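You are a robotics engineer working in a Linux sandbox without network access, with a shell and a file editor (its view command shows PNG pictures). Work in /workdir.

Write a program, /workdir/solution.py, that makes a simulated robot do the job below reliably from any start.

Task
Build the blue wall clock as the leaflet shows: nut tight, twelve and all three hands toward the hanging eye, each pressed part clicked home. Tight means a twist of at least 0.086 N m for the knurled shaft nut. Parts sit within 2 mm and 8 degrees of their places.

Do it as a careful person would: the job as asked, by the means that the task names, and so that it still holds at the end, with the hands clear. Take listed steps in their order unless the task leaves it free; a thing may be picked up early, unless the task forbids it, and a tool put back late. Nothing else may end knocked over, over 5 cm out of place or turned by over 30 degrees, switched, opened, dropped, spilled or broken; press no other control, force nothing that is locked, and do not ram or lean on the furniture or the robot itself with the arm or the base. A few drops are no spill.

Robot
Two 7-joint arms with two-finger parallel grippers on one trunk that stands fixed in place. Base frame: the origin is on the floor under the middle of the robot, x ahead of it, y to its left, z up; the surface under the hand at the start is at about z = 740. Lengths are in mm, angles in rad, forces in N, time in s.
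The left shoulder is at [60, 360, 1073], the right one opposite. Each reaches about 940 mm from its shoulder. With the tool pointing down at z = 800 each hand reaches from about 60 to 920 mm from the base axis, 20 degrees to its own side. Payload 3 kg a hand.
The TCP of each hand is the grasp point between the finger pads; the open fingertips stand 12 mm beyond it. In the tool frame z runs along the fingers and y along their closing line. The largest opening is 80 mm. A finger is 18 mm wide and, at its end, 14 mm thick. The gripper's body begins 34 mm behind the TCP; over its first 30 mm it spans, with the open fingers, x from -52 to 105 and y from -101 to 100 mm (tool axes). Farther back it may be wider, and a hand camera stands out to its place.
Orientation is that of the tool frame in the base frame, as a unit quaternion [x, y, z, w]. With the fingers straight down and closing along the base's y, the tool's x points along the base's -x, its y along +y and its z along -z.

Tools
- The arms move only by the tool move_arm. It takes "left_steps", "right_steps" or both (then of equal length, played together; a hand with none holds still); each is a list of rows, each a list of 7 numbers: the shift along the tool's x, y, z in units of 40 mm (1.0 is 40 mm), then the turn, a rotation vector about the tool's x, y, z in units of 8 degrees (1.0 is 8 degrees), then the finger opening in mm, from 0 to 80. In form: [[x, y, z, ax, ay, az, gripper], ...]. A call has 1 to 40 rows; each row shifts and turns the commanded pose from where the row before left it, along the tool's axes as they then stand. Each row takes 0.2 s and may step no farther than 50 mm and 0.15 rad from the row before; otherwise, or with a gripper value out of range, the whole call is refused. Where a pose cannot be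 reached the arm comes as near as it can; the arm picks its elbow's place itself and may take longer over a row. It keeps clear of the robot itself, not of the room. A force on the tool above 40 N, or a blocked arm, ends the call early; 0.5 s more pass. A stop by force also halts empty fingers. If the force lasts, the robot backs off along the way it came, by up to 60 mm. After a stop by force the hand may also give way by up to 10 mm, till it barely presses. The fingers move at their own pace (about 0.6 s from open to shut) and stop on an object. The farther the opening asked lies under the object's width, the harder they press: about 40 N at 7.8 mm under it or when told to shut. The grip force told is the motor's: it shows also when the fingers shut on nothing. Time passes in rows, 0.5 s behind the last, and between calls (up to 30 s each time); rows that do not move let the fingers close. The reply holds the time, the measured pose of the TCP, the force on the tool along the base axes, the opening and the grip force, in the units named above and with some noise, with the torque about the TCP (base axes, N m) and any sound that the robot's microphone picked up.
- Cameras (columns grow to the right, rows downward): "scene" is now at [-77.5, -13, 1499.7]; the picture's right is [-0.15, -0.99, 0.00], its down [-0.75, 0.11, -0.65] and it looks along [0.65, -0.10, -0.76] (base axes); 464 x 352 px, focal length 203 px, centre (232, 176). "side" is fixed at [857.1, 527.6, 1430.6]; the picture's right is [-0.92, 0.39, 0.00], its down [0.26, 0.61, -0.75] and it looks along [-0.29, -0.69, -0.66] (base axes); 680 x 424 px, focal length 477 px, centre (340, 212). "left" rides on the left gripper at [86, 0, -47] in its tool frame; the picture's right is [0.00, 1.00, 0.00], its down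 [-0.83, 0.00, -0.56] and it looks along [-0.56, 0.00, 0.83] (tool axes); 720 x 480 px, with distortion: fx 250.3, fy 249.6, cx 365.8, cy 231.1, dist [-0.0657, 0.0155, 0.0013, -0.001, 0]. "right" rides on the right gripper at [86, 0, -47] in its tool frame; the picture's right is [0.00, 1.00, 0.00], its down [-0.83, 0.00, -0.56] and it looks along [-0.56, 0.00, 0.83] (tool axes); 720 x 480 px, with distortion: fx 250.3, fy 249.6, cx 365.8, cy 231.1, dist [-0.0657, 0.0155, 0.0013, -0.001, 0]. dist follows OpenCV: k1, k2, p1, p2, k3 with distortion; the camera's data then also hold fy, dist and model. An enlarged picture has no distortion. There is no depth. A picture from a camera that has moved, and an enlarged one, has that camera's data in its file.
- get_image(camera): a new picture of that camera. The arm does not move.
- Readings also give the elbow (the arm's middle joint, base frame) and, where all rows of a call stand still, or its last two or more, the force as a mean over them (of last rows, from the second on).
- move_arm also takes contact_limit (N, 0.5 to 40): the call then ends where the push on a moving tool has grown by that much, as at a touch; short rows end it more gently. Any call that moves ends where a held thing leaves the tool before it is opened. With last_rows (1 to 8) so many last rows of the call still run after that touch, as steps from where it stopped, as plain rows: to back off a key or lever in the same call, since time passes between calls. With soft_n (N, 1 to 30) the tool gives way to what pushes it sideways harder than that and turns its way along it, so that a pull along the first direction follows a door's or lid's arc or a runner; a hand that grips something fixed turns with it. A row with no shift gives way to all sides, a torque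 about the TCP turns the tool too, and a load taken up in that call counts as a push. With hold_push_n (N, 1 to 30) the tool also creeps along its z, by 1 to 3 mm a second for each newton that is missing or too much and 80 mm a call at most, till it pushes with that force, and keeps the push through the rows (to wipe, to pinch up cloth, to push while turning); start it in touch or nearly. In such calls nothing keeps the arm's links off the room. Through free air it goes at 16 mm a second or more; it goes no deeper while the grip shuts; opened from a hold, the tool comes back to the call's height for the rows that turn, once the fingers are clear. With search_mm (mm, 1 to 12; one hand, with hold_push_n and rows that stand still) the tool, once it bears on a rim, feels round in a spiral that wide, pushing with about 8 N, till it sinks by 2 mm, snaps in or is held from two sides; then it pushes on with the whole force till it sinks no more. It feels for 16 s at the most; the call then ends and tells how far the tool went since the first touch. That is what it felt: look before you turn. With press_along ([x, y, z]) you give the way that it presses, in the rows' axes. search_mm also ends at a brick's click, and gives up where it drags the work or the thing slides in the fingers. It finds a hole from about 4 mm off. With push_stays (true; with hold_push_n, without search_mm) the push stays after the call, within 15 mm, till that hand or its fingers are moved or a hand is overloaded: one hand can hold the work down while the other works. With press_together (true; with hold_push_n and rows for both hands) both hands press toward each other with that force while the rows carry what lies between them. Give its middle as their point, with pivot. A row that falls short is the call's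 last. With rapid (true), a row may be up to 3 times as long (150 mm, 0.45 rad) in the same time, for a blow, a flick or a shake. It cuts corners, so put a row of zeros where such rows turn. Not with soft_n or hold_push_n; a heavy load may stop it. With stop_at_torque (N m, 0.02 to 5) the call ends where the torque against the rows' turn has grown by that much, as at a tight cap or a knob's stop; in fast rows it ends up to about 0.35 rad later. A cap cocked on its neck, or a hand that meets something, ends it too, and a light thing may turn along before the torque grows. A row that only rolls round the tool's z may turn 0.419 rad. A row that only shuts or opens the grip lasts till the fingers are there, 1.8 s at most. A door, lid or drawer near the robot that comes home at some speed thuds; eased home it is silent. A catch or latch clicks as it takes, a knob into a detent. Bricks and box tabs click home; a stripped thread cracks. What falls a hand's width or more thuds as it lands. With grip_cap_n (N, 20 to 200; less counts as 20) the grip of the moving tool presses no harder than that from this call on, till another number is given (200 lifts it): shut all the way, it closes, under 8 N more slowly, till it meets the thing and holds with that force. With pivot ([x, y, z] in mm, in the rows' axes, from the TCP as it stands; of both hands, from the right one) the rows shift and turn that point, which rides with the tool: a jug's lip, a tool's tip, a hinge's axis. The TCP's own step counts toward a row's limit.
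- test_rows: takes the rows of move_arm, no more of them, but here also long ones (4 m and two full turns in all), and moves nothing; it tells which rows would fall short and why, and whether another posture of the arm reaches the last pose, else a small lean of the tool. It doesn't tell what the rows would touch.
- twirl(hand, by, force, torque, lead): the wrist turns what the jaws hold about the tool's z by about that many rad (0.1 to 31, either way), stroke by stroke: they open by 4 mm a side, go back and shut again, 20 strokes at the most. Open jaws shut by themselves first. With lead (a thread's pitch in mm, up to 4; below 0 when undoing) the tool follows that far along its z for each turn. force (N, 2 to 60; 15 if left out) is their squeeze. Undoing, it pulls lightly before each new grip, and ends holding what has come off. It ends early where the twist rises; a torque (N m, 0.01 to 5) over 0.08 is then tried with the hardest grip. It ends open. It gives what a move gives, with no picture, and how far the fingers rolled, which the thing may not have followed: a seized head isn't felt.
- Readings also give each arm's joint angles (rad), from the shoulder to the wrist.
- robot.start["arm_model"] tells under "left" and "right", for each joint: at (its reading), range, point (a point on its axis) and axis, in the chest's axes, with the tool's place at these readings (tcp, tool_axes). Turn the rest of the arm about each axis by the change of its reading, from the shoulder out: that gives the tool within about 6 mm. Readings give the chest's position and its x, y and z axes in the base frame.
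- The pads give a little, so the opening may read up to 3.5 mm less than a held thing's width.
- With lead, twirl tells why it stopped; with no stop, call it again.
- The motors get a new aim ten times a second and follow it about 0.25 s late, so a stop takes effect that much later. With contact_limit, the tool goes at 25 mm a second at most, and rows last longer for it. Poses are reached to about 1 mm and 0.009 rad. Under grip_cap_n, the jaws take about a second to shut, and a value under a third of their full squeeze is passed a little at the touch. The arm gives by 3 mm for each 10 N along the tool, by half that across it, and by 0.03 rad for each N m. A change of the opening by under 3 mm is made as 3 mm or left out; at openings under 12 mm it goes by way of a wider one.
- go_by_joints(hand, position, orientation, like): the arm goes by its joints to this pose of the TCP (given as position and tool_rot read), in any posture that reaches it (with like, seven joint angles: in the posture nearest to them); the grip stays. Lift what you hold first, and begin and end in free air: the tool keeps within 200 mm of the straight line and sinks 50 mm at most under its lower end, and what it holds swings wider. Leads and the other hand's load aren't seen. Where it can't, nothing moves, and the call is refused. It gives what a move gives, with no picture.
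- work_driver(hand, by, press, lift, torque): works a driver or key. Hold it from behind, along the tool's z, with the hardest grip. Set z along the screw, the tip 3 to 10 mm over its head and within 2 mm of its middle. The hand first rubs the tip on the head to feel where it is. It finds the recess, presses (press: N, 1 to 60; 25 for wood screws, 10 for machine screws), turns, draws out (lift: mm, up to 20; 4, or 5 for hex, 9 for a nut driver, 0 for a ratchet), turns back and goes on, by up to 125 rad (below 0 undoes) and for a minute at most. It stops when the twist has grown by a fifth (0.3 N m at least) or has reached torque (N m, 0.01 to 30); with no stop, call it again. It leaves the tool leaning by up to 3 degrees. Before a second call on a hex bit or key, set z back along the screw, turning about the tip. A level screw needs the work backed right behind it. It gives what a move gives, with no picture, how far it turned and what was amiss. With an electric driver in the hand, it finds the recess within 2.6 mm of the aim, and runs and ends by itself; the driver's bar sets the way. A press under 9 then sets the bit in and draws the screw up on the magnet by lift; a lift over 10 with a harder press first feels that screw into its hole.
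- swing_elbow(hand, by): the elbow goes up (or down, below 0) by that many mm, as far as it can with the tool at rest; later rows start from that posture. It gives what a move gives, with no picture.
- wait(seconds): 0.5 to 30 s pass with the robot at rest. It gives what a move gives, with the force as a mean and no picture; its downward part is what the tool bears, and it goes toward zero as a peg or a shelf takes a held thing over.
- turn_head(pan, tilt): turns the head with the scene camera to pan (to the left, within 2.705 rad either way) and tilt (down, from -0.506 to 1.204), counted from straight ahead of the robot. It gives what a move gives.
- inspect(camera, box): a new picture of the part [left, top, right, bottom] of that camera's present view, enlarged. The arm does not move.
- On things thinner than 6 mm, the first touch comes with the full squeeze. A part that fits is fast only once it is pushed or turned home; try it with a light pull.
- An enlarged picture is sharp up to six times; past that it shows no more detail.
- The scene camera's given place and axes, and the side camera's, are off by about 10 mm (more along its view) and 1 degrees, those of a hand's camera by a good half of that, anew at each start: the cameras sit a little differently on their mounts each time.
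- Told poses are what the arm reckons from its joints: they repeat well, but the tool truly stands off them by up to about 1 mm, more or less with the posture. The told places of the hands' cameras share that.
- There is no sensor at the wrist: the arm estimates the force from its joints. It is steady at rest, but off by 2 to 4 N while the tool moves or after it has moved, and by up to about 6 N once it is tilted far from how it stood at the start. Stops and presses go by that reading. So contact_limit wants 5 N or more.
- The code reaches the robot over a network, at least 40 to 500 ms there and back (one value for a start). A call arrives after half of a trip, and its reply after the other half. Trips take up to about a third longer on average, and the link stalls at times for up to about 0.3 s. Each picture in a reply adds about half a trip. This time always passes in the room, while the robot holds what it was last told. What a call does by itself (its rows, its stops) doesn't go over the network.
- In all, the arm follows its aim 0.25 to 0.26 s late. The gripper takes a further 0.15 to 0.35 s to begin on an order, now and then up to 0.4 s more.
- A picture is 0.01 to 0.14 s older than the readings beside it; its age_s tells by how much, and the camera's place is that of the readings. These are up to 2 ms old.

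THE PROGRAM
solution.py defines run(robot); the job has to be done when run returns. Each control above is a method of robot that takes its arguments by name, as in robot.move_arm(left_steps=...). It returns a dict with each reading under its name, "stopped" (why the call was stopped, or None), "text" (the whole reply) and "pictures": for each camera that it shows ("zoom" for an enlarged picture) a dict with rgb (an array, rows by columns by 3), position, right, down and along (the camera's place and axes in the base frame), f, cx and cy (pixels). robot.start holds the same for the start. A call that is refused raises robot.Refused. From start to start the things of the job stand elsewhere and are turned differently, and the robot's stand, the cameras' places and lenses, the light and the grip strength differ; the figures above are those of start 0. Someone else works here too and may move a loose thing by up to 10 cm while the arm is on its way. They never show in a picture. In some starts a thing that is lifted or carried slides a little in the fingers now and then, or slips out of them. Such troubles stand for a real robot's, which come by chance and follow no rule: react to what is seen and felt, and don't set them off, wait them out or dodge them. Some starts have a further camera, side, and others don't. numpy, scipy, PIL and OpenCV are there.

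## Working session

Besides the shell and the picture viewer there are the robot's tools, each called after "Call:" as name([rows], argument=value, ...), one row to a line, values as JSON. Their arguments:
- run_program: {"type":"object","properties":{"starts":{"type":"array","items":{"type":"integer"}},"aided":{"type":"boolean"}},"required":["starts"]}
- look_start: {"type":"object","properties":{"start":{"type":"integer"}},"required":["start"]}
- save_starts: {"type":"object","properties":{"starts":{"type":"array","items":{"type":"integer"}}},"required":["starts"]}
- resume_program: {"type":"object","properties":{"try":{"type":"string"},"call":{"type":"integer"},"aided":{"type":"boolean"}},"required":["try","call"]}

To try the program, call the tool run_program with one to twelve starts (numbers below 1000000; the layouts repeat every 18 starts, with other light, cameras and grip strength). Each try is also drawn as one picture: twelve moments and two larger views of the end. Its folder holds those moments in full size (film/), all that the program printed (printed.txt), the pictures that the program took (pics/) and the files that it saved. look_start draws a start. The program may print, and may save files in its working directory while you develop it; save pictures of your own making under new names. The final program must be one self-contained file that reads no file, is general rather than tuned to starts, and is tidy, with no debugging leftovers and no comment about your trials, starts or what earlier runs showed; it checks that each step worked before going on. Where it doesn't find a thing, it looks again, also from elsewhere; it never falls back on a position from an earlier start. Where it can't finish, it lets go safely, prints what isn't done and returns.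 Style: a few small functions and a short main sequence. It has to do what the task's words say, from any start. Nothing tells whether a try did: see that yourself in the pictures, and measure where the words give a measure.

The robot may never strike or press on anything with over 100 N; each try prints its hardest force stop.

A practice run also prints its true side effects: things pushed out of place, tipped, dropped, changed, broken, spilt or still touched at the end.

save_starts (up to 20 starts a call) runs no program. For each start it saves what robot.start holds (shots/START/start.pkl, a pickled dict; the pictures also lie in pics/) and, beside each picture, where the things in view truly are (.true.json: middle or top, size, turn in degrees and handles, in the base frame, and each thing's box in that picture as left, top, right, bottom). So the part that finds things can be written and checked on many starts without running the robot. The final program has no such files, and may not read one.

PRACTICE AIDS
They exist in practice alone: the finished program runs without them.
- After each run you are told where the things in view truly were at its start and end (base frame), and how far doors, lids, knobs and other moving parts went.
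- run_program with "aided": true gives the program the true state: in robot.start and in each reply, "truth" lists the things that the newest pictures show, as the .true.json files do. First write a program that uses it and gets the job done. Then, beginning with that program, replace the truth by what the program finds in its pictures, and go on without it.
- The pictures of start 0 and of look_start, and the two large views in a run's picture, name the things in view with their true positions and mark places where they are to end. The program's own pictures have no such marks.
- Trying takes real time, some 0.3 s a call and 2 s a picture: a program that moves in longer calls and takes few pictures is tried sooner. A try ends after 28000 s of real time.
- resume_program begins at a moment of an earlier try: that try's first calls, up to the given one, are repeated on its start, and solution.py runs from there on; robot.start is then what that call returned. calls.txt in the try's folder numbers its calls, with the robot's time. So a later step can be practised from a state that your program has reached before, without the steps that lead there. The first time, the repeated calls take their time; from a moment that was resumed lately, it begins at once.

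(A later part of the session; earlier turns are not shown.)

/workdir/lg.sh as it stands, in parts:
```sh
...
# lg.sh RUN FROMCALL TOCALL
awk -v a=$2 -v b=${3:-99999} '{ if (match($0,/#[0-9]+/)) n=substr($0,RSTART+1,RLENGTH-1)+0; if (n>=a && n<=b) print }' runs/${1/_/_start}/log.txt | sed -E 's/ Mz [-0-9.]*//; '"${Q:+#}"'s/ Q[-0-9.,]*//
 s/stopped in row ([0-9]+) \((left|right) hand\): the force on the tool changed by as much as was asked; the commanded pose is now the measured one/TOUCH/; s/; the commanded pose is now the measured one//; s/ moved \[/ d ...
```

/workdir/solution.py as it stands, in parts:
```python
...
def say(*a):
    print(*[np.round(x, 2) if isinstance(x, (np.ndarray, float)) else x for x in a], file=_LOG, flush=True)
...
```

```bash
cd /workdir; n=$(grep -n "build_in sweep" runs/030_start713/log.txt | cut -d: -f1); tail -n +$n runs/030_start713/log.txt | sed -E 's/ Q[-0-9.,]*//; s/ Mz [-0-9.]*//; s/the readings are from after the stop//; s/the force on the tool passed its limit//; s/; the commanded pose.*measured one//; s/stopped in row ([0-9]+) \((left|right) hand\): the force on the tool changed by as much as was asked[^|]*/TOUCH /; s/ t[0-9.]+ / /' | cut -c1-200 | head -120
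```

```text
==== #629 build_in sweep hand clock [716.38 80.56 740.24 | -86.2 0.0 0.0]
==== #629 draw_nearer  clock [716.38 80.56 740.24 | -86.2 0.0 0.0]
  #630 l [760.10 81.40 879.00 | -0.0 0.1 -0.3] w15.0/15 g0 F 0.7 0.3 -1.6  | 
see#631 see_clock dial [716.32 80.71 765.83 | -86.3 0.0 0.0] q0.77 moved [-0.16 -0.05 -0.11 | -0.0 0.0 0.0] 1.8s
==== #631 grab dial clock [716.32 80.71 740.13 | -86.3 0.0 0.0]
  #632 l [755.70 60.70 879.40 | -26.3 0.1 0.2] w15.0/14 g0 F 1.9 1.8 -0.4  | 
see#633 sight_up dial [716.42 80.27 766.21 | -86.3 0.0 0.0] q0.80 moved [0.45 0.07 0.38 | -0.0 0.0 0.0] 1.8s
  #634 l [688.20 24.40 812.70 | -26.2 -0.2 -0.2] w15.0/14 g0 F 0.3 0.5 -0.1  | 
see#635 sight_up dial [716.34 80.89 767.81 | -86.3 0.0 0.0] q0.71 moved [-0.63 -0.04 1.60 | 0.0 0.0 0.0] 2.3s
  #636 l [688.40 24.00 800.70 | -26.2 -0.1 -0.2] w15.0/14 g0 F 0.3 1.0 0.8  | 
  #637 l [688.30 24.20 801.70 | -26.2 -0.1 -0.2] w15.0/14 g0 F 0.2 1.2 0.3  | 
  #638 l [688.90 24.10 789.60 | -26.2 -0.1 -0.2] w15.0/14 g0 F 0.0 0.6 0.3 contact=8 | 
  #639 l [688.80 24.00 789.80 | -26.1 0.1 0.1] w1.2/0 g39 F -0.3 0.1 0.4 grip_ca=200.0 | 
  #640 l [688.80 24.00 789.80 | -26.1 0.1 0.1] w1.2/0 g39 F -0.2 0.3 0.5  | 
   grabbed [716.28 80.83 767.85 | -86.3 0.0 0.0] cost 29 left
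  #641 l [658.60 4.20 789.70 | -26.3 0.1 0.2] w1.2/0 g39 F 2.3 3.1 0.7 contact=15 | 
  #642 l [658.60 4.20 789.70 | -26.3 0.1 0.2] w1.2/0 g39 F 2.4 2.1 1.0  | 
  #643 l [658.60 4.20 789.70 | -26.3 0.1 0.2] w6.4/7 g0 F 2.2 1.6 0.9  | 
  #644 l [658.50 4.30 824.40 | -26.3 0.1 0.2] w6.4/7 g0 F 0.9 0.7 -0.4  | 
  #645 l [420.10 521.70 1078.30 | -0.1 0.1 -0.1] w6.4/7 g0 F 0.9 0.9 -0.6  | 
  #646 r [713.90 54.60 881.40 | 3.6 0.1 -0.2] w80.0/80 g0 F 0.7 -0.4 -0.4  | 
see#647 see_clock dial [686.74 61.00 766.03 | -86.6 0.0 0.0] q0.78 moved [-0.02 0.39 -1.88 | -0.1 0.0 0.0] 1.5s
==== #647 grab sweep hand clock [686.74 61.00 740.33 | -86.6 0.0 0.0]
  #648 r [614.00 -298.80 838.20 | 3.3 -0.1 -0.1] w24.0/24 g0 F 1.7 0.1 -0.1  | 
see#649 sight_up sweep hand [536.63 -301.50 761.78 | -87.1 -0.0 0.0] q0.97 moved [0.47 0.71 0.37 | -0.3 0.0 -0.0] 2.4s
  #650 r [536.30 -300.60 796.90 | 2.7 -0.2 0.3] w24.0/24 g0 F 0.8 -0.2 -0.1  | 
see#651 sight_up sweep hand [536.57 -301.15 761.38 | -87.1 -0.0 -0.0] q0.94 moved [-0.34 -0.04 -0.40 | -0.0 -0.0 -0.0] 1.5s
  #652 r [536.40 -301.80 784.50 | 2.7 0.3 -0.1] w24.0/24 g0 F 1.0 0.4 -0.3  | 
  #653 r [536.40 -300.60 784.40 | 2.7 0.3 -0.1] w24.0/24 g0 F 1.3 -0.1 -0.3  | 
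  #654 r [536.40 -300.60 771.50 | 2.7 0.3 -0.1] w24.0/24 g0 F 1.2 0.2 -0.4 contact=8 | 
  #655 r [536.50 -300.60 771.60 | 2.7 0.3 -0.1] w7.5/0 g39 F 0.6 2.1 -0.3 grip_ca=200.0 | 
  #656 r [536.40 -300.60 771.60 | 2.7 0.3 -0.1] w7.5/0 g39 F 0.6 2.1 -0.2  | 
   grabbed [536.70 -301.18 761.25 | -87.0 0.0 0.0] cost 51 right
hand#657 sweep hand [0.92 -0.28 -9.17 | -90.0 -0.2 5.3] q0.69 was [0.34 -0.58 -10.35 | -89.8 0.1 0.3] free [-0.82 -0.28  9.1 ]
  #658 r [536.60 -300.80 780.70 | 2.7 0.3 -0.1] w7.5/0 g40 F 0.6 1.0 -0.6  | 
==== #658 insert sweep hand clock [686.74 61.00 740.33 | -86.6 0.0 0.0]
  #659 r [685.60 62.00 810.70 | 3.8 5.0 0.1] w7.5/0 g39 F 0.8 1.5 0.0  | 
see#660 see_clock dial [686.27 61.08 766.39 | -86.5 0.0 0.0] q0.67 moved [-0.10 -0.46 0.36 | 0.0 0.0 0.0] 1.8s
hand#661 sweep hand [0.78 -0.24 -8.87 | -90.1 -0.9 5.0] q0.80 was [0.92 -0.28 -9.17 | -90.0 -0.2 5.3] free [-0.59 -0.23  8.74]
  #662 r [686.80 61.20 797.20 | 3.5 5.1 1.0] w7.5/0 g39 F 0.7 1.9 0.8  | 
   off after settle [-0.07 0.26 5.39 | -0.1 0.1 -0.2]
  #663 r [685.30 62.80 791.80 | 4.3 4.8 1.0] w7.5/0 g39 F 0.6 -2.1 8.6 hold_pu=8 search_=3 | the right tool went since the first touch: [-2.0, 2.0, 0.0]
   off after stay [-1.76 -1.09 -0.01 | 0.7 0.1 0.2]
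see#664 see_clock dial [684.11 62.65 766.05 | -84.6 0.0 0.0] q0.71 moved [-1.78 -2.32 -0.16 | 1.9 -0.0 0.0] 3.6s
  #665 r [685.30 62.90 791.80 | 4.3 4.8 1.0] w7.5/0 g39 F 0.5 -1.9 8.8  | 
  #666 r [685.20 62.90 791.70 | 4.3 4.5 1.1] w7.5/0 g40 F 1.6 -1.5 11.4  | 
  #667 r [685.30 62.90 791.70 | 4.3 4.5 1.1] w7.5/0 g39 F -0.1 -2.8 15.2  | 
  #668 r [685.30 63.00 791.60 | 4.3 4.5 1.2] w7.5/0 g39 F -0.9 -1.9 18.3  | 
  #669 r [685.40 63.00 791.60 | 4.3 4.5 1.2] w7.5/0 g39 F -2.7 -3.0 21.8  | 
  #670 r [685.40 63.00 791.50 | 4.4 4.3 1.3] w7.5/0 g40 F -1.2 -1.8 25.9  | 
  #671 r [685.30 63.00 791.50 | 4.4 4.1 1.4] w7.5/0 g39 F 1.0 0.1 28.1  | 
  #672 r [685.30 63.00 791.50 | 4.4 4.1 1.4] w7.5/0 g39 F -0.5 -1.0 31.6  | 
  #673 r [686.60 63.10 792.00 | 4.4 4.0 1.4] w7.5/0 g39 F -1.2 0.3 5.1  | stopped in row 3 (right hand):  at 43 N ()
   off after press [-0.19 2.68 0.35 | -1.1 0.5 1.0]
  #674 r [686.60 63.20 791.90 | 4.4 4.0 1.4] w7.5/0 g39 F -0.5 0.3 4.6  | 
  #675 r [685.80 63.20 792.10 | 4.4 4.1 1.4] w7.5/0 g39 F 1.3 0.9 1.1  | 
  #676 r [685.80 63.20 792.10 | 4.4 4.1 1.4] w13.5/14 g0 F 0.6 0.7 0.5  | 
  #677 r [685.80 63.50 827.60 | 4.4 4.1 1.4] w13.5/14 g0 F 1.2 -0.1 -0.7  | 
==== #677 fasten sweep hand clock [684.11 62.65 740.35 | -84.6 0.0 0.0]
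==== #677 height_in_seat sweep hand clock [684.11 62.65 740.35 | -84.6 0.0 0.0]
see#678 see_clock dial [684.91 63.43 765.95 | -84.7 0.0 0.0] q0.72 moved [-0.70 0.87 -0.09 | -0.1 0.0 0.0] 1.7s
see#679 height_in_seat sweep hand [685.90 63.18 782.45 | -99.4 0.0 0.0] q0.41 moved [0.35 0.96 -1.40 | -14.7 -0.0 -0.0] 2.1s
   check z -0.20
==== #679 push sweep hand clock [684.91 63.43 740.25 | -84.7 0.0 0.0]
  #680 r [419.40 -519.50 1080.10 | -0.2 -0.1 0.0] w13.5/14 g0 F 0.1 0.1 0.0  | 
  #681 l [728.00 66.50 879.30 | 5.2 0.1 -0.1] w0.0/0 g28 F 1.1 1.4 0.0  | 
see#682 see_clock dial [684.92 63.02 766.63 | -84.6 0.0 0.0] q0.77 moved [0.41 -0.02 0.67 | 0.1 0.0 0.0] 1.4s
  #683 l [685.10 62.90 822.60 | 5.2 0.0 -0.1] w0.0/0 g27 F 2.0 1.0 -0.7  | 
  #684 l [685.10 63.10 812.80 | 5.2 0.1 -0.1] w0.0/0 g28 F 1.2 1.2 0.1  | 
  #685 l [685.20 63.00 810.40 | 5.2 0.1 -0.1] w0.0/0 g28 F 1.0 1.0 0.2  | 
  #686 l [685.30 62.90 798.30 | 5.2 0.1 -0.1] w0.0/0 g28 F 1.0 1.6 0.5 contact=6 | TOUCH 
   tips after lower [0.18 0.34 2.97 | 89.8 0.1 -0.1]
  #687 l [685.40 63.20 798.20 | 5.2 0.0 -0.2] w0.0/0 g28 F 0.3 0.8 3.1  | 
  #688 l [685.40 63.30 798.10 | 5.2 -0.2 -0.2] w0.0/0 g27 F -0.2 1.1 8.3  | 
  #689 l [685.40 63.20 797.90 | 5.2 -0.2 -0.2] w0.0/0 g27 F -1.1 1.9 11.5  | 
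  #690 l [685.60 63.10 797.40 | 5.2 -0.3 -0.2] w0.0/0 g28 F -0.6 2.2 14.4  | 
  #691 l [686.00 63.60 796.70 | 5.2 -0.2 -0.4] w1.6/0 g6 F 0.9 1.1 0.4  | stopped in row 1 (left hand):  at 40 N ()
   tips after press [-0.40 1.17 1.37 | 89.8 -0.2 -0.4]
  #692 l [685.80 63.40 796.30 | 5.2 -0.3 -0.4] w7.6/0 g29 F 0.3 0.6 -0.5  | 
  #693 l [685.60 63.90 831.00 | 5.2 -0.3 -0.4] w7.6/0 g30 F 0.9 1.5 -1.0  | 
==== #693 push sweep hand clock [684.92 63.02 740.93 | -84.6 0.0 0.0]
  #694 l [728.50 66.60 880.00 | 5.2 0.2 0.2] w7.6/0 g30 F 0.8 0.5 -0.7  | 
see#695 see_clock dial [684.91 63.42 765.99 | -84.6 0.0 0.0] q0.77 moved [-0.40 0.02 -0.63 | 0.0 0.0 0.0] 1.6s
  #696 l [684.50 63.30 821.50 | 5.7 -0.3 -0.2] w7.6/0 g30 F 2.5 0.3 -0.3  | 
  #697 l [684.70 63.20 812.20 | 5.7 -0.2 -0.2] w7.6/0 g29 F 1.3 0.4 0.0  | 
  #698 l [684.90 63.30 809.80 | 5.7 -0.2 -0.2] w7.6/0 g30 F 1.0 1.3 -0.5  | 
  #699 l [685.00 62.80 795.90 | 5.7 -0.3 -0.4] w7.6/0 g30 F 0.7 1.3 2.3 contact=6 | 
   tips after lower [0.71 0.10 1.21 | 90.3 -0.3 -0.4]
  #700 l [685.10 62.70 795.70 | 5.7 -0.3 -0.4] w7.6/0 g30 F -0.8 2.2 5.9  | 
  #701 l [685.10 62.80 795.50 | 5.7 -0.5 -0.5] w7.6/0 g30 F 0.4 1.2 8.3  | 
  #702 l [685.30 62.80 795.50 | 5.7 -0.5 -0.5] w7.6/0 g30 F -0.9 1.7 12.0  | 
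  #703 l [684.90 62.90 793.00 | 5.6 -0.5 -0.6] w7.6/0 g30 F 0.8 -0.6 11.3  | 
  #704 l [685.00 62.90 792.80 | 5.6 -0.5 -0.6] w7.6/0 g29 F -2.8 0.8 16.7  | 
  #705 l [685.00 62.90 792.80 | 5.7 -0.5 -0.6] w7.6/0 g30 F -1.7 1.2 19.9  | 
  #706 l [685.00 62.90 792.70 | 5.7 -0.8 -0.7] w7.6/0 g30 F -0.6 1.4 23.0  | 
  #707 l [685.10 62.90 792.60 | 5.6 -0.8 -0.7] w7.6/0 g30 F -1.9 0.5 26.0  | 
  #708 l [685.10 63.00 792.50 | 5.7 -1.0 -0.9] w7.6/0 g29 F -2.1 1.4 31.3  | 
  #709 l [686.30 62.90 794.30 | 5.7 -1.2 -0.9] w7.6/0 g29 F -0.2 1.9 4.3  | stopped in row 3 (left hand):  at 43 N ()
   tips after press [0.83 1.59 -0.39 | 90.3 -1.2 -0.9]
  #710 l [686.40 62.90 794.30 | 5.7 -1.2 -0.9] w7.6/0 g30 F -0.5 2.0 5.0  | 
  #711 l [685.80 62.90 794.40 | 5.7 -1.2 -0.9] w7.6/0 g30 F 1.6 1.4 1.6  | 
  #712 l [686.50 63.00 828.60 | 5.7 -1.2 -0.9] w7.6/0 g29 F 1.2 1.9 -0.7  | 
!! sweep hand: it has not clicked
==== #712 recover sweep hand clock [684.91 63.42 740.29 | -84.6 0.0 0.0]
  #713 l [686.40 62.90 828.40 | 5.7 -1.2 -0.9] w7.6/0 g29 F 1.1 2.2 -0.6 seconds=0.6 | 
  #714 l [686.40 62.90 828.50 | 5.7 -1.2 -0.9] w7.6/0 g30 F 1.1 2.0 -0.6  | 
  #715 l [686.40 62.90 828.50 | 5.7 -1.2 -0.9] w13.6/14 g0 F 1.1 2.0 -0.6  | 
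  #716 l [686.20 63.00 863.30 | 5.7 -1.2 -0.9] w13.6/14 g0 F 1.6 1.2 -0.9  | 
==== #716 fasten sweep hand clock [684.91 63.42 740.29 | -84.6 0.0 0.0]
==== #716 height_in_seat sweep hand clock [684.91 63.42 740.29 | -84.6 0.0 0.0]
see#717 see_clock dial [684.99 63.07 765.93 | -84.9 0.0 0.0] q0.76 moved [0.36 0.05 -0.06 | -0.3 -0.0 0.0] 1.4s
see#718 height_in_seat sweep hand [685.96 63.21 781.99 | -81.0 0.0 0.0] q0.47 moved [-0.05 0.98 -1.84 | 3.9 -0.0 -0.0] 1.5s
   check z -0.64
==== #718 push sweep hand clock [684.99 63.07 740.23 | -84.9 0.0 0.0]
  #719 l [727.80 67.60 879.50 | 5.0 0.0 -0.2] w0.0/0 g30 F 0.9 -0.1 -0.5  | 
see#720 see_clock dial [685.19 62.95 765.83 | -84.9 0.0 0.0] q0.75 moved [0.13 0.19 -0.10 | 0.0 0.0 0.0] 1.1s
  #721 l [685.00 62.50 821.80 | 5.0 -0.0 0.1] w0.0/0 g30 F 1.9 2.2 0.3  | 
  #722 l [685.10 62.40 811.80 | 5.0 -0.0 0.1] w0.0/0 g30 F 1.6 1.2 0.7  | 
  #723 l [685.30 63.30 809.70 | 5.0 -0.0 0.1] w0.0/0 g30 F 1.7 0.8 0.7  | 
  #724 l [685.30 62.90 798.10 | 5.0 -0.0 0.1] w0.0/0 g30 F 2.1 0.6 1.1 contact=6 | TOUCH 
```

```bash
cd /workdir; for s in 713 715 716 717 718; do echo == $s; awk '/==== .* build_in/{p=$4" "$5" "$6} /passed its limit|pop/{print p": "$0}' runs/030_start$s/log.txt | sed -E 's/ Q[-0-9.,]*//; s/ Mz [-0-9.]*//; s/the readings are from after the stop//; s/the force on the tool passed its limit//; s/; the commanded pose.*measured one//' | cut -c1-190 | head -30; done
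```

```text
== 713
stud at 3:   #460 t632.1 l [717.10 36.40 783.30 | -86.4 -0.3 0.4] w0.0/0 g30 F -0.8 0.0 12.8  | heard: snap, pop
sweep hand clock:   #673 t929.0 r [686.60 63.10 792.00 | 4.4 4.0 1.4] w7.5/0 g39 F -1.2 0.3 5.1  | stopped in row 3 (right hand):  at 43 N ()
sweep hand clock:   #691 t956.6 l [686.00 63.60 796.70 | 5.2 -0.2 -0.4] w1.6/0 g6 F 0.9 1.1 0.4  | stopped in row 1 (left hand):  at 40 N ()
sweep hand clock:   #709 t977.9 l [686.30 62.90 794.30 | 5.7 -1.2 -0.9] w7.6/0 g29 F -0.2 1.9 4.3  | stopped in row 3 (left hand):  at 43 N ()
sweep hand clock:   #734 t1006.1 l [687.30 62.90 794.70 | 5.0 -0.9 -0.5] w7.9/0 g31 F -0.7 0.6 8.0  | stopped in row 3 (left hand):  at 43 N ()
sweep hand clock:   #753 t1028.2 l [686.60 62.80 792.60 | 5.0 -0.7 -0.6] w7.6/0 g30 F -1.8 1.7 4.6  | stopped in row 3 (left hand):  at 44 N ()
sweep hand clock:   #777 t1055.2 l [687.40 62.10 797.10 | 4.6 -1.2 -0.7] w10.0/0 g0 F 1.9 0.7 0.3  | stopped in row 3 (left hand):  at 44 N ()
sweep hand clock:   #794 t1075.3 l [686.20 61.90 794.70 | 5.0 -0.7 -0.7] w7.7/0 g30 F 2.0 1.7 2.2  | stopped in row 3 (left hand):  at 42 N ()
sweep hand clock:   #875 t1214.7 l [689.10 63.00 793.20 | -174.4 1.0 0.6] w7.5/0 g39 F 1.0 0.5 3.7  | stopped in row 3 (left hand):  at 43 N ()
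sweep hand clock:   #897 t1244.5 l [689.80 63.20 793.20 | 4.6 -0.8 -0.6] w10.0/0 g0 F 1.6 0.9 -1.6  | stopped in row 3 (left hand):  at 42 N ()
sweep hand clock:   #916 t1266.6 l [690.50 63.30 793.20 | 4.9 -1.0 -0.6] w7.6/0 g30 F -0.5 1.3 5.4  | stopped in row 3 (left hand):  at 44 N ()
sweep hand clock:   #943 t1297.0 l [690.60 64.30 795.20 | 4.8 -1.0 -0.7] w10.0/0 g0 F -0.6 1.7 0.2  | stopped in row 3 (left hand):  at 43 N ()
sweep hand clock:   #962 t1320.7 l [692.10 63.90 793.20 | 5.2 -1.0 -0.6] w7.7/0 g30 F -1.5 0.8 5.2  | stopped in row 3 (left hand):  at 42 N ()
sweep hand clock:   #987 t1348.9 l [691.80 62.30 796.20 | 4.6 -1.2 -0.7] w9.9/0 g0 F 0.9 0.8 3.2  | stopped in row 3 (left hand):  at 42 N ()
sweep hand clock:   #1004 t1368.9 l [692.60 63.80 796.20 | 4.6 -1.1 -0.7] w0.0/0 g0 F 0.2 1.5 5.7  | stopped in row 3 (left hand):  at 43 N ()
== 715
sweep hand clock:   #619 t901.0 l [733.40 118.70 792.00 | -9.1 -1.3 -0.1] w7.6/0 g34 F -1.8 -1.0 4.2  | stopped in row 3 (left hand):  at 43 N ()
== 716
stud at 12:   #411 t573.5 l [760.80 154.80 783.90 | 13.4 -0.5 -0.3] w0.0/0 g25 F -0.4 0.8 12.4  | heard: snap, pop
stud at 9:   #552 t745.8 l [706.80 189.20 783.60 | -76.9 -0.0 0.2] w0.0/0 g25 F -1.1 2.3 9.5  | heard: snap, pop
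sweep hand clock:   #655 t893.3 l [721.20 151.60 792.50 | 13.8 -0.9 -0.6] w7.6/0 g32 F -1.3 -0.4 4.1  | heard: snap | stopped in row 3 (left hand):  at 44 N ()
== 717
stud at 9:   #540 t751.8 r [620.20 4.60 783.00 | 96.3 -0.2 -0.3] w0.0/0 g31 F -2.0 -0.8 15.1  | heard: snap, pop
stud at 9:   #558 t774.2 r [624.60 -43.60 778.00 | 6.0 -0.5 0.1] w24.1/24 g0 F -0.8 -0.3 1.5  | heard: snap | stopped in row 1 (right hand):  at 40 N ()
== 718
stud at 3:   #472 t752.9 l [576.70 210.20 782.70 | -87.2 -0.2 0.6] w0.0/0 g34 F -1.3 1.4 13.2  | heard: snap, pop
sweep hand clock:   #629 t1012.4 l [569.70 162.00 791.10 | 0.7 1.5 0.8] w7.3/0 g50 F -1.4 1.5 6.8  | stopped in row 3 (left hand):  at 41 N ()
```

```bash
cd /workdir; ls; wc -l src/*.py; diff -rq src src_030; grep -c "say(" solution.py solution_029.py
```

```text
__pycache__
at.sh
base.py
cmp2.py
dev.py
dialcal.pkl
dialmarks.pkl
dialmarks2.pkl
e1.py
e2.py
e3.py
e4.py
e5.py
e6.py
ed.py
f.sh
fing.pkl
fitb.py
fitb2.py
lay.py
lg.sh
lib.py
mk.sh
mock.py
mock2.py
mock3.py
mock4.py
mont.py
mounts.pkl
mx.sh
old
ov.py
pics
pm.py
reach.py
replay.py
runs
sh.py
shots
solution.py
solution_029.py
src
src_019
src_020
src_021
src_022
src_023
src_024
src_025
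src_026
src_027
src_028
src_029
src_030
st1.py
start0
studcases.pkl
sv.py
t1.py
t10.py
t11.py
t12.py
t13.py
t14.py
t15.py
t16.py
t17.py
t18.py
t19.py
t2.py
t20.py
t21.py
t22.py
t23.py
t24.py
t25.py
t26.py
t27.py
t28.py
t28b.py
t28c.py
t29.py
t3.py
t30.py
t31.py
t32.py
t33.py
t34.py
t35.py
t36.py
t37.py
t38.py
t39.py
t4.py
t40.py
t41.py
t42.py
t43.py
t44.py
t45.py
t46.py
t5.py
t6.py
t7.py
t8.py
t9.py
tri.py
tri2.py
x1.py
x2.py
x3.py
x4.py
x5.py
x6.py
xh.py
y1.py
y10.py
y11.py
y2.py
y3.py
y4.py
y5.py
y6.py
y7.py
y8.py
y9.py
  106 src/a_geom.py
  205 src/b_vision.py
   59 src/b_where.py
  139 src/c_models.py
  171 src/c_parts.py
  203 src/d_arm.py
  311 src/e_bench.py
  398 src/f_steps.py
  114 src/z_debug.py
 1706 total
solution.py:16
solution_029.py:0
```

```bash
cd /workdir; cat src/f_steps.py
```

```text
# ---------------------------------------------------------------- the steps

WEIGHT_ON_NUT = 10


def holding(arm, part, m):
    """The pose of the tool that brings the part in its fingers to a pose."""
    tool = m @ inv(arm.grasp)
    return tool if part.size > 25 and 1.2 < slant_of(tool) < 45 else upright(tool, m[:3, 3])


def grab(bench, part, plan, deeper=0.0):
    """Takes a part in the fingers where it lies."""
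    arm, grip = bench.use(plan.arm), plan.grip
    arm.opening = float(grip.opening)
    seen = sight_up(arm, part, plan.first, part.grip_at(plan.first, grip))
    part.pose = min((seen @ twin for twin in part.twins), key=lambda m: angle_between(m, plan.first))
    if grip not in part.fit_grips() or angle_between(part.pose, plan.first) > 25:
        raise Trouble('it lies otherwise than thought')
    goal = raised(part.grip_at(part.pose, grip), -deeper)
    foot = carry(part.pose, part.outline)[:, 2].min()
    clear = raised(goal, 24 if part.astray else 13)
    arm.move(clear)
    arm.settle(clear)
    arm.lower(arm.tool[2, 3] - goal[2, 3], 3, 8)
    if arm.tool[2, 3] > max(goal[2, 3] + 3.5, foot + TIP + 2):
        raise Trouble('the fingers do not get down beside it')
    if arm.force[2] > 6:
        arm.ease()
    arm.take(part, grip)


def room_needed(bench, part, takings):
    """The least shift of the clock after which an arm can bring a part into it."""
    def serves(frame, reach):
        plan = best_plan(takings, part, frame)
        return plan.cost < DETOUR and plan.placer.span(plan.last) < reach

    if not serves(bench.case.pose, REACH - 10):
        for reach, shift in itertools.product((REACH - 35, REACH - 15), SHIFTS):
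            frame = pose(*shift) @ bench.case.pose
            if bench.has_room(bench.case, frame) and serves(frame, reach):
                return pose(*shift)


def draw_nearer(bench, shift):
    """Slides the clock over the mat, held by its wall."""
    bench.find_clock(-yaw_of(bench.case.pose))
    handle = bench.dial if bench.dial.inside else bench.case
    handle.pose = bench.seat(handle)
    plan = best_plan(bench.takings(handle), handle, shift @ bench.case.pose)
    grab(bench, handle, plan)
    plan.arm.move(shift @ plan.arm.tool, step=6, contact_limit=15)
    bench.case.pose = level(plan.arm.tool @ plan.arm.grasp) @ inv(handle.seat)
    plan.arm.release()


def way_out(bench, part):
    """How to draw a part to where it can be taken: the arm, the tool's pose on it, and the shift."""
    points, obstacles, grip = carry(part.pose, part.outline), bench.obstacles(part), part.grips[0]
    obstacles = obstacles[obstacles[:, 2] > points[:, 2].min() + 2]
    stages = lambda shift: [pose(*share * shift[:3, 3]) for share in (0.25, 0.5, 0.75, 1)]

    def crowding(shift):
        ends = [part.grip_at(shift @ level(part.pose) @ twin, grip) for twin in part.twins]
        gaps = cdist(np.vstack([carry(stage, points) for stage in stages(shift)])[:, :2], obstacles[:, :2]).min(1)
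        hits = min(in_the_way(end, obstacles, grip.width, grip.opening + 4) for end in ends)
        return 100 * math.sqrt(hits) + 1000 * np.exp(-gaps / 3).mean() + norm(shift[:3, 3])

    def hindrance(tool, shift):
        hits = sum(in_the_way(stage @ tool, obstacles, 0, 0) for stage in (pose(), *stages(shift)))
        return 300 * math.sqrt(hits) + 200 * part.failures_at(tool) + 10 * norm((tool - part.pose)[:2, 3])

    shifts = [pose(*carry(pose(yaw=way), (length, 0, 0))) for way in range(0, 360, 30) for length in (8, 16, 32)]
    tools = [tool_down((*part.pose[:2, 3], points[:, 2].max() + TIP), yaw) @ pose(x, y)
             for yaw in range(0, 360, 30) for x in (0, 4, 8) for y in (0, -11, 11)]
    ways = [(cost + hindrance(tool, shift), tool, shift)
            for cost, shift in sorted(zip(map(crowding, shifts), shifts), key=cost_of)[:8] for tool in tools]
    ways = [(cost + arm.effort(tool) + arm.effort(shift @ tool), arm, tool, shift)
            for cost, tool, shift in sorted(ways, key=cost_of)[:200] for arm in bench.arms]
    return min(ways, key=cost_of)[1:]


def draw_out(bench, part):
    """Draws a fallen part into the open, under the shut fingertips."""
    arm, tool, shift = way_out(bench, part)
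    bench.use(arm).grip(0)
    arm.travel(raised(tool, 30))
    arm.settle(raised(tool, 20))
    arm.lower(26, 2)
    part.missed.append(tool)
    if arm.tool[2, 3] < tool[2, 3] + 3:
        arm.move(shift @ arm.tool, step=3, hold_push_n=5)
    arm.ease()
    arm.lift(45)


def pick(bench, part):
    if not part.fit_grips():
        raise Trouble('it lies so that it cannot be taken')
    shift = room_needed(bench, part, bench.takings(part))
    if shift is not None:
        draw_nearer(bench, shift)
    plan = best_plan(bench.takings(part), part, bench.case.pose)
    arm = bench.use(plan.arm)
    if part.size < 60 and not plan.grip.then:
        bench.find_clock(yaw_of(plan.last) - yaw_of(bench.case.pose))
    part.missed.append(part.grip_at(plan.first, plan.grip))
    grab(bench, part, plan, 0.0 if plan.grip.then else min(1.0, 0.5 * (len(part.missed) - 1)))
    part.source, part.doubt, part.home = part.pose, 0, False
    see_in_hand(arm, part)
    arm.lift(9, step=3)
    part.missed.pop()


def lay_down(arm, part, m):
    """Lays the part in the fingers down at a pose."""
    arm.travel(raised(holding(arm, part, m), 20))
    arm.lower(21)
    part.pose = m
    arm.release()


def hand_over(bench, part):
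    """Holds a part out sideways for the other hand to take."""
    giver, taker, grip = bench.arm, bench.arm.other, bench.arm.hold.then
    giver.travel(giver.stand_by())
    giver.move(tool_down(MEETING, yaw_of(giver.tool)) @ pose(pitch=-90))
    closing = lambda m: (m @ grip.pose)[:3, 1]
    held = [giver.tool @ giver.grasp @ twin for twin in part.twins]
    part.pose = min(held, key=lambda m: closing(m) @ giver.tool[:3, 1])
    if not part.period:  # the pads have set it square
        square = Rotation.from_rotvec(np.cross(giver.tool[:3, 1], closing(part.pose)))
        part.pose[:3, :3] = square.as_matrix() @ part.pose[:3, :3]
    taker.opening = float(grip.opening)
    taker.travel(taker.stand_by())
    try:
        taker.move(back(part.pose @ grip.pose, 90), back(part.pose @ grip.pose, 20))
        taker.settle(back(part.pose @ grip.pose, 9))
        taker.move(back(part.pose @ grip.pose, -1.5 * (grip.fits and not grip.then)), step=1.5, contact_limit=6)
        taker.take(part, grip)
        giver.grasp, bench.arm, bench.above = None, taker, None
    finally:
        idle = bench.arm.other
        idle.grip(24)
        for arm in (idle, bench.arm):
            arm.move(back(arm.tool, 60), arm.stand_by())
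        idle.unwind()


def bring_over(bench, part, fresh):
    """Carries a part low to a hair over its seat, and returns that seat in the clock's frame."""
    arm = bench.arm
    seat = inv(bench.case.pose) @ min(part.ways_in(bench.case.pose), key=lambda m: arm.effort(m @ inv(arm.grasp)))
    over = lambda height: holding(arm, part, raised(bench.case.pose @ seat, height))
    if part.size > 60 or not fresh:
        bench.find_clock(yaw_of(over(0)) - yaw_of(bench.case.pose))
        see_in_hand(arm, part)
    clear = TABLE + 61 + arm.grasp[2, 3]
    arm.travel(over(max(part.hover + 6, clear - over(0)[2, 3])), clear)
    if part.size < 60 and not bench.see_clock(1, 0, earlier=bench.above) and (fresh or not part.rolls):
        raise Trouble('the clock is not where it was')
    see_in_hand(arm, part)
    arm.move(over(part.hover))
    arm.settle(over(part.hover), arm.grasp[:3, 3])
    return seat


def askew(bench, part, m):
    """By how much a part at a pose is turned from its seat."""
    return wrap(yaw_of(m) - yaw_of(bench.seat(part)), part.period or 1)


def turn_to_twelve(bench, part):
    """Turns a hand that is on its shaft after the clock, which gives way a little while the shaft is felt for."""
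    arm = bench.arm
    if bench.see_clock(4, 15):
        arm.move(arm.tool @ pose(yaw=askew(bench, part, arm.tool @ arm.grasp)))


def insert(bench, part, fresh):
    """Brings the part in the fingers to its seat, feels for the way in, and lets it go."""
    arm = bench.arm
    seat = bring_over(bench, part, fresh)
    height = lambda: (arm.tool @ arm.grasp - bench.case.pose @ seat)[2, 3]
    amiss = lambda: height() > part.rim + part.soft or part.tight and height() < -3.5
    bench.ear.snapped = False
    if not part.tight:
        arm.lower(part.hover + 1.5)
    if height() > part.rim:
        arm.stay(1, hold_push_n=8, search_mm=3)
    if amiss() and not bench.ear.snapped:
        see_in_hand(arm, part)
        if amiss():
            raise Trouble('it did not go in')
    if part.tight:
        turn_to_twelve(bench, part)
        arm.press()
    part.pose = arm.tool @ arm.grasp
    arm.release()
    part.inside, part.home = True, bench.ear.snapped


def push(bench, part, firmly=True):
    """Presses on a part with the fingertips till it snaps, or only touches it down; tells whether it snapped."""
    point, opening = part.push
    options = [(arm, part.seat @ raised(tool_down(point, yaw), TIP)) for arm in bench.arms for yaw in (90, -90)]
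    arm, tool = min(options, key=lambda o: o[0].effort(bench.case.pose @ o[1]) + 8 * (o[0] is not bench.arm))
    bench.use(arm).opening = float(opening)
    bench.find_clock(yaw_of(tool))
    arm.travel(raised(bench.case.pose @ tool, 25), 0)
    arm.settle(raised(bench.case.pose @ tool, 13))
    bench.ear.snapped = False
    arm.lower(15)
    if firmly:
        arm.press()
    arm.ease()
    arm.lift(35)
    return bench.ear.snapped


def click_home(bench, part):
    """Presses a part home, and the movement again if the push near the dial's rim has levered it out of its catch."""
    for _ in range(2):
        if bench.ear.owed:
            part.home |= push(bench, part)
        if bench.ear.owed and part.home and bench.dial.inside and part is not bench.bezel:
            push(bench, bench.dial)
    if not part.home:
        raise Trouble('it has not clicked')
    bench.ear.owed = 0


def screw_down(bench, nut):
    """Turns the nut, pressing so that the clock stays, till the hardest grip slips down it or the clock gives way."""
    arm = bench.arm
    for _ in range(14):
        start = arm.pointing_down(carry(bench.seat(nut), (0, 0, 14.8)), 150 * arm.hand - 50)
        arm.opening = 28.0
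        arm.travel(raised(start, 3), 0)
        arm.settle(start)
        arm.grip(0, grip_cap_n=200)
        arm.stay(0.8, hold_push_n=WEIGHT_ON_NUT)
        if abs(arm.width - nut.grips[0].width) > 2:
            raise Missing('the fingers did not close on it')
        heading, nut.home = yaw_of(bench.case.pose), True
        for _ in range(4):
            height = arm.tool[2, 3]
            if not arm.play([(0, 0, 0, 0, 0, 75 / 8 / 5)] * 5, hold_push_n=WEIGHT_ON_NUT):
                raise Trouble('the wrist has stopped')
            if not bench.see_clock(3, 40, -35):
                raise Trouble('the dial is not seen')
            if height - arm.tool[2, 3] > 1.2 or wrap(heading - yaw_of(bench.case.pose)) > 12:
                return arm.release(12)
        arm.ease()
        arm.grip(28)
    raise Stuck('the nut does not get tight')


def height_in_seat(bench, part):
    """Looks how far over its seat a part lies, if need be once more from above; infinite if it is not seen there."""
    for again in (False, True):
        if again or part is bench.bezel or not bench.see_clock(4):
            bench.find_clock(yaw_of(bench.arm.tool) - yaw_of(bench.case.pose))
        seat = bench.seat(part)
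        m, agree, _ = see(bench.arm, part, raised(seat, part.rim / 2), 1, 25 if part.tight else 5,
                          depth=2 + part.rim / 2, side=0.3)
        x, y, z = (inv(seat) @ m)[:3, 3]
        placed_right = math.hypot(x, y) < 2.5 and (part.tight or abs(askew(bench, part, m)) < 6)
        if placed_right and agree > SURE + (-0.1 if part.clicks else 0.1):
            part.pose = m
            return z
    return math.inf


def check(bench, part):
    height = height_in_seat(bench, part)
    if height == math.inf:
        raise Missing('it is not seen in its seat')
    return height


def fasten(bench, part):
    """Makes a part fast that has been put into its place."""
    if part is bench.nut:
        check(bench, part)
        screw_down(bench, part)
        if check(bench, part) > 2.3:
            raise Trouble('it is not down yet')
    elif part.clicks:
        check(bench, part)
        if bench.ear.owed:
            click_home(bench, part)
            check(bench, part)
        if part.tight and abs(askew(bench, part, part.pose)) > 8:
            raise Trouble('it does not point to twelve')
    elif height_in_seat(bench, part) > 1.2:
        push(bench, part, firmly=False)
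        if check(bench, part) > 4:
            part.inside = False
            raise Trouble('it hangs on the shaft')


def over_seat(bench, part):
    return norm((part.pose - bench.seat(part))[:2, 3]) < 3 + 7 * part.home and part is not bench.dial


def retrieve(bench, part):
    """Finds a part again and, if it is hemmed in, draws it out."""
    bench.find_again(part)
    for _ in range(2):
        if part.drags and not over_seat(bench, part) and bench.hemmed_in(part):
            draw_out(bench, part)
            bench.find_again(part)
    sunk = norm((part.pose - bench.case.pose)[:2, 3]) < 60 and part.pose[2, 3] + part.doubt < TABLE + 17
    if sunk and part is bench.rubber:
        raise Stuck('the rubber washer lies too deep in the case for the fingers')
    pin_in_hole = part.clicks and not part.period and lean_of(part.pose) < 12
    part.inside = over_seat(bench, part) and (part.home or pin_in_hole)


def recover(bench, part, troubles):
    """Gets clear after a step has failed, and finds out where the part is."""
    arm, afresh = bench.arm, len(troubles) % 3 == 0
    arm.read(arm.robot.wait(seconds=0.6))
    part.home |= part.clicks and not bench.ear.owed
    if arm.holds():
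        arm.ease()
        arm.lift(30)
        if afresh:
            lay_down(arm, part, part.source)
        return
    slipped = arm.grasp is not None
    if slipped:
        part.pose = arm.tool @ arm.grasp
    arm.release()
    if slipped and over_seat(bench, part):
        part.inside = True
    elif slipped or afresh or isinstance(troubles[-1], Missing) or part.astray and not part.inside:
        retrieve(bench, part)


def put_in(bench, part):
    """Brings a part into its place, if need be by way of the other hand or the mat."""
    for _ in range(7):
        fresh = not bench.arm.holds()
        if fresh:
            pick(bench, part)
        if bench.arm.hold.then:
            hand_over(bench, part)
        elif bench.arm.hold.fits:
            return insert(bench, part, fresh)
        else:
            lay_down(bench.arm, part, bench.free_place(part))
    raise Stuck(f'no arm can bring the {part.name} to its place')


def build_in(bench, part):
    """Puts a part into the clock and makes it fast; a step that fails is tried again."""
    troubles = []
    bench.ear.owed += part.clicks
    while len(troubles) < 11:
        try:
            if troubles:
                recover(bench, part, troubles)
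            if not part.inside:
                put_in(bench, part)
            fasten(bench, part)
            return bench.built.append(part)
        except Trouble as trouble:
            print(f'{part.name}: {trouble}')
            troubles.append(trouble)
    raise Stuck(f'the {part.name} is not fast in its place')


def withdraw(bench):
    """Lays down what is still in the fingers and takes the hand away."""
    with contextlib.suppress(Trouble):
        if bench.arm.holds():
            bench.arm.lift(30)
            lay_down(bench.arm, bench.loose()[0], bench.loose()[0].source)
    with contextlib.suppress(Trouble):
        bench.arm.release()
        bench.arm.park()


def run(robot):
    bench = Bench(robot)
    try:
        bench.survey()
        for part in bench.loose():
            build_in(bench, part)
        print('The clock is built.')
    except (Trouble, Stuck, robot.Refused) as reason:
        print(f'Stopped: {reason}. Not done:', ', '.join(part.name for part in bench.parts if part not in bench.built))
    withdraw(bench)
```

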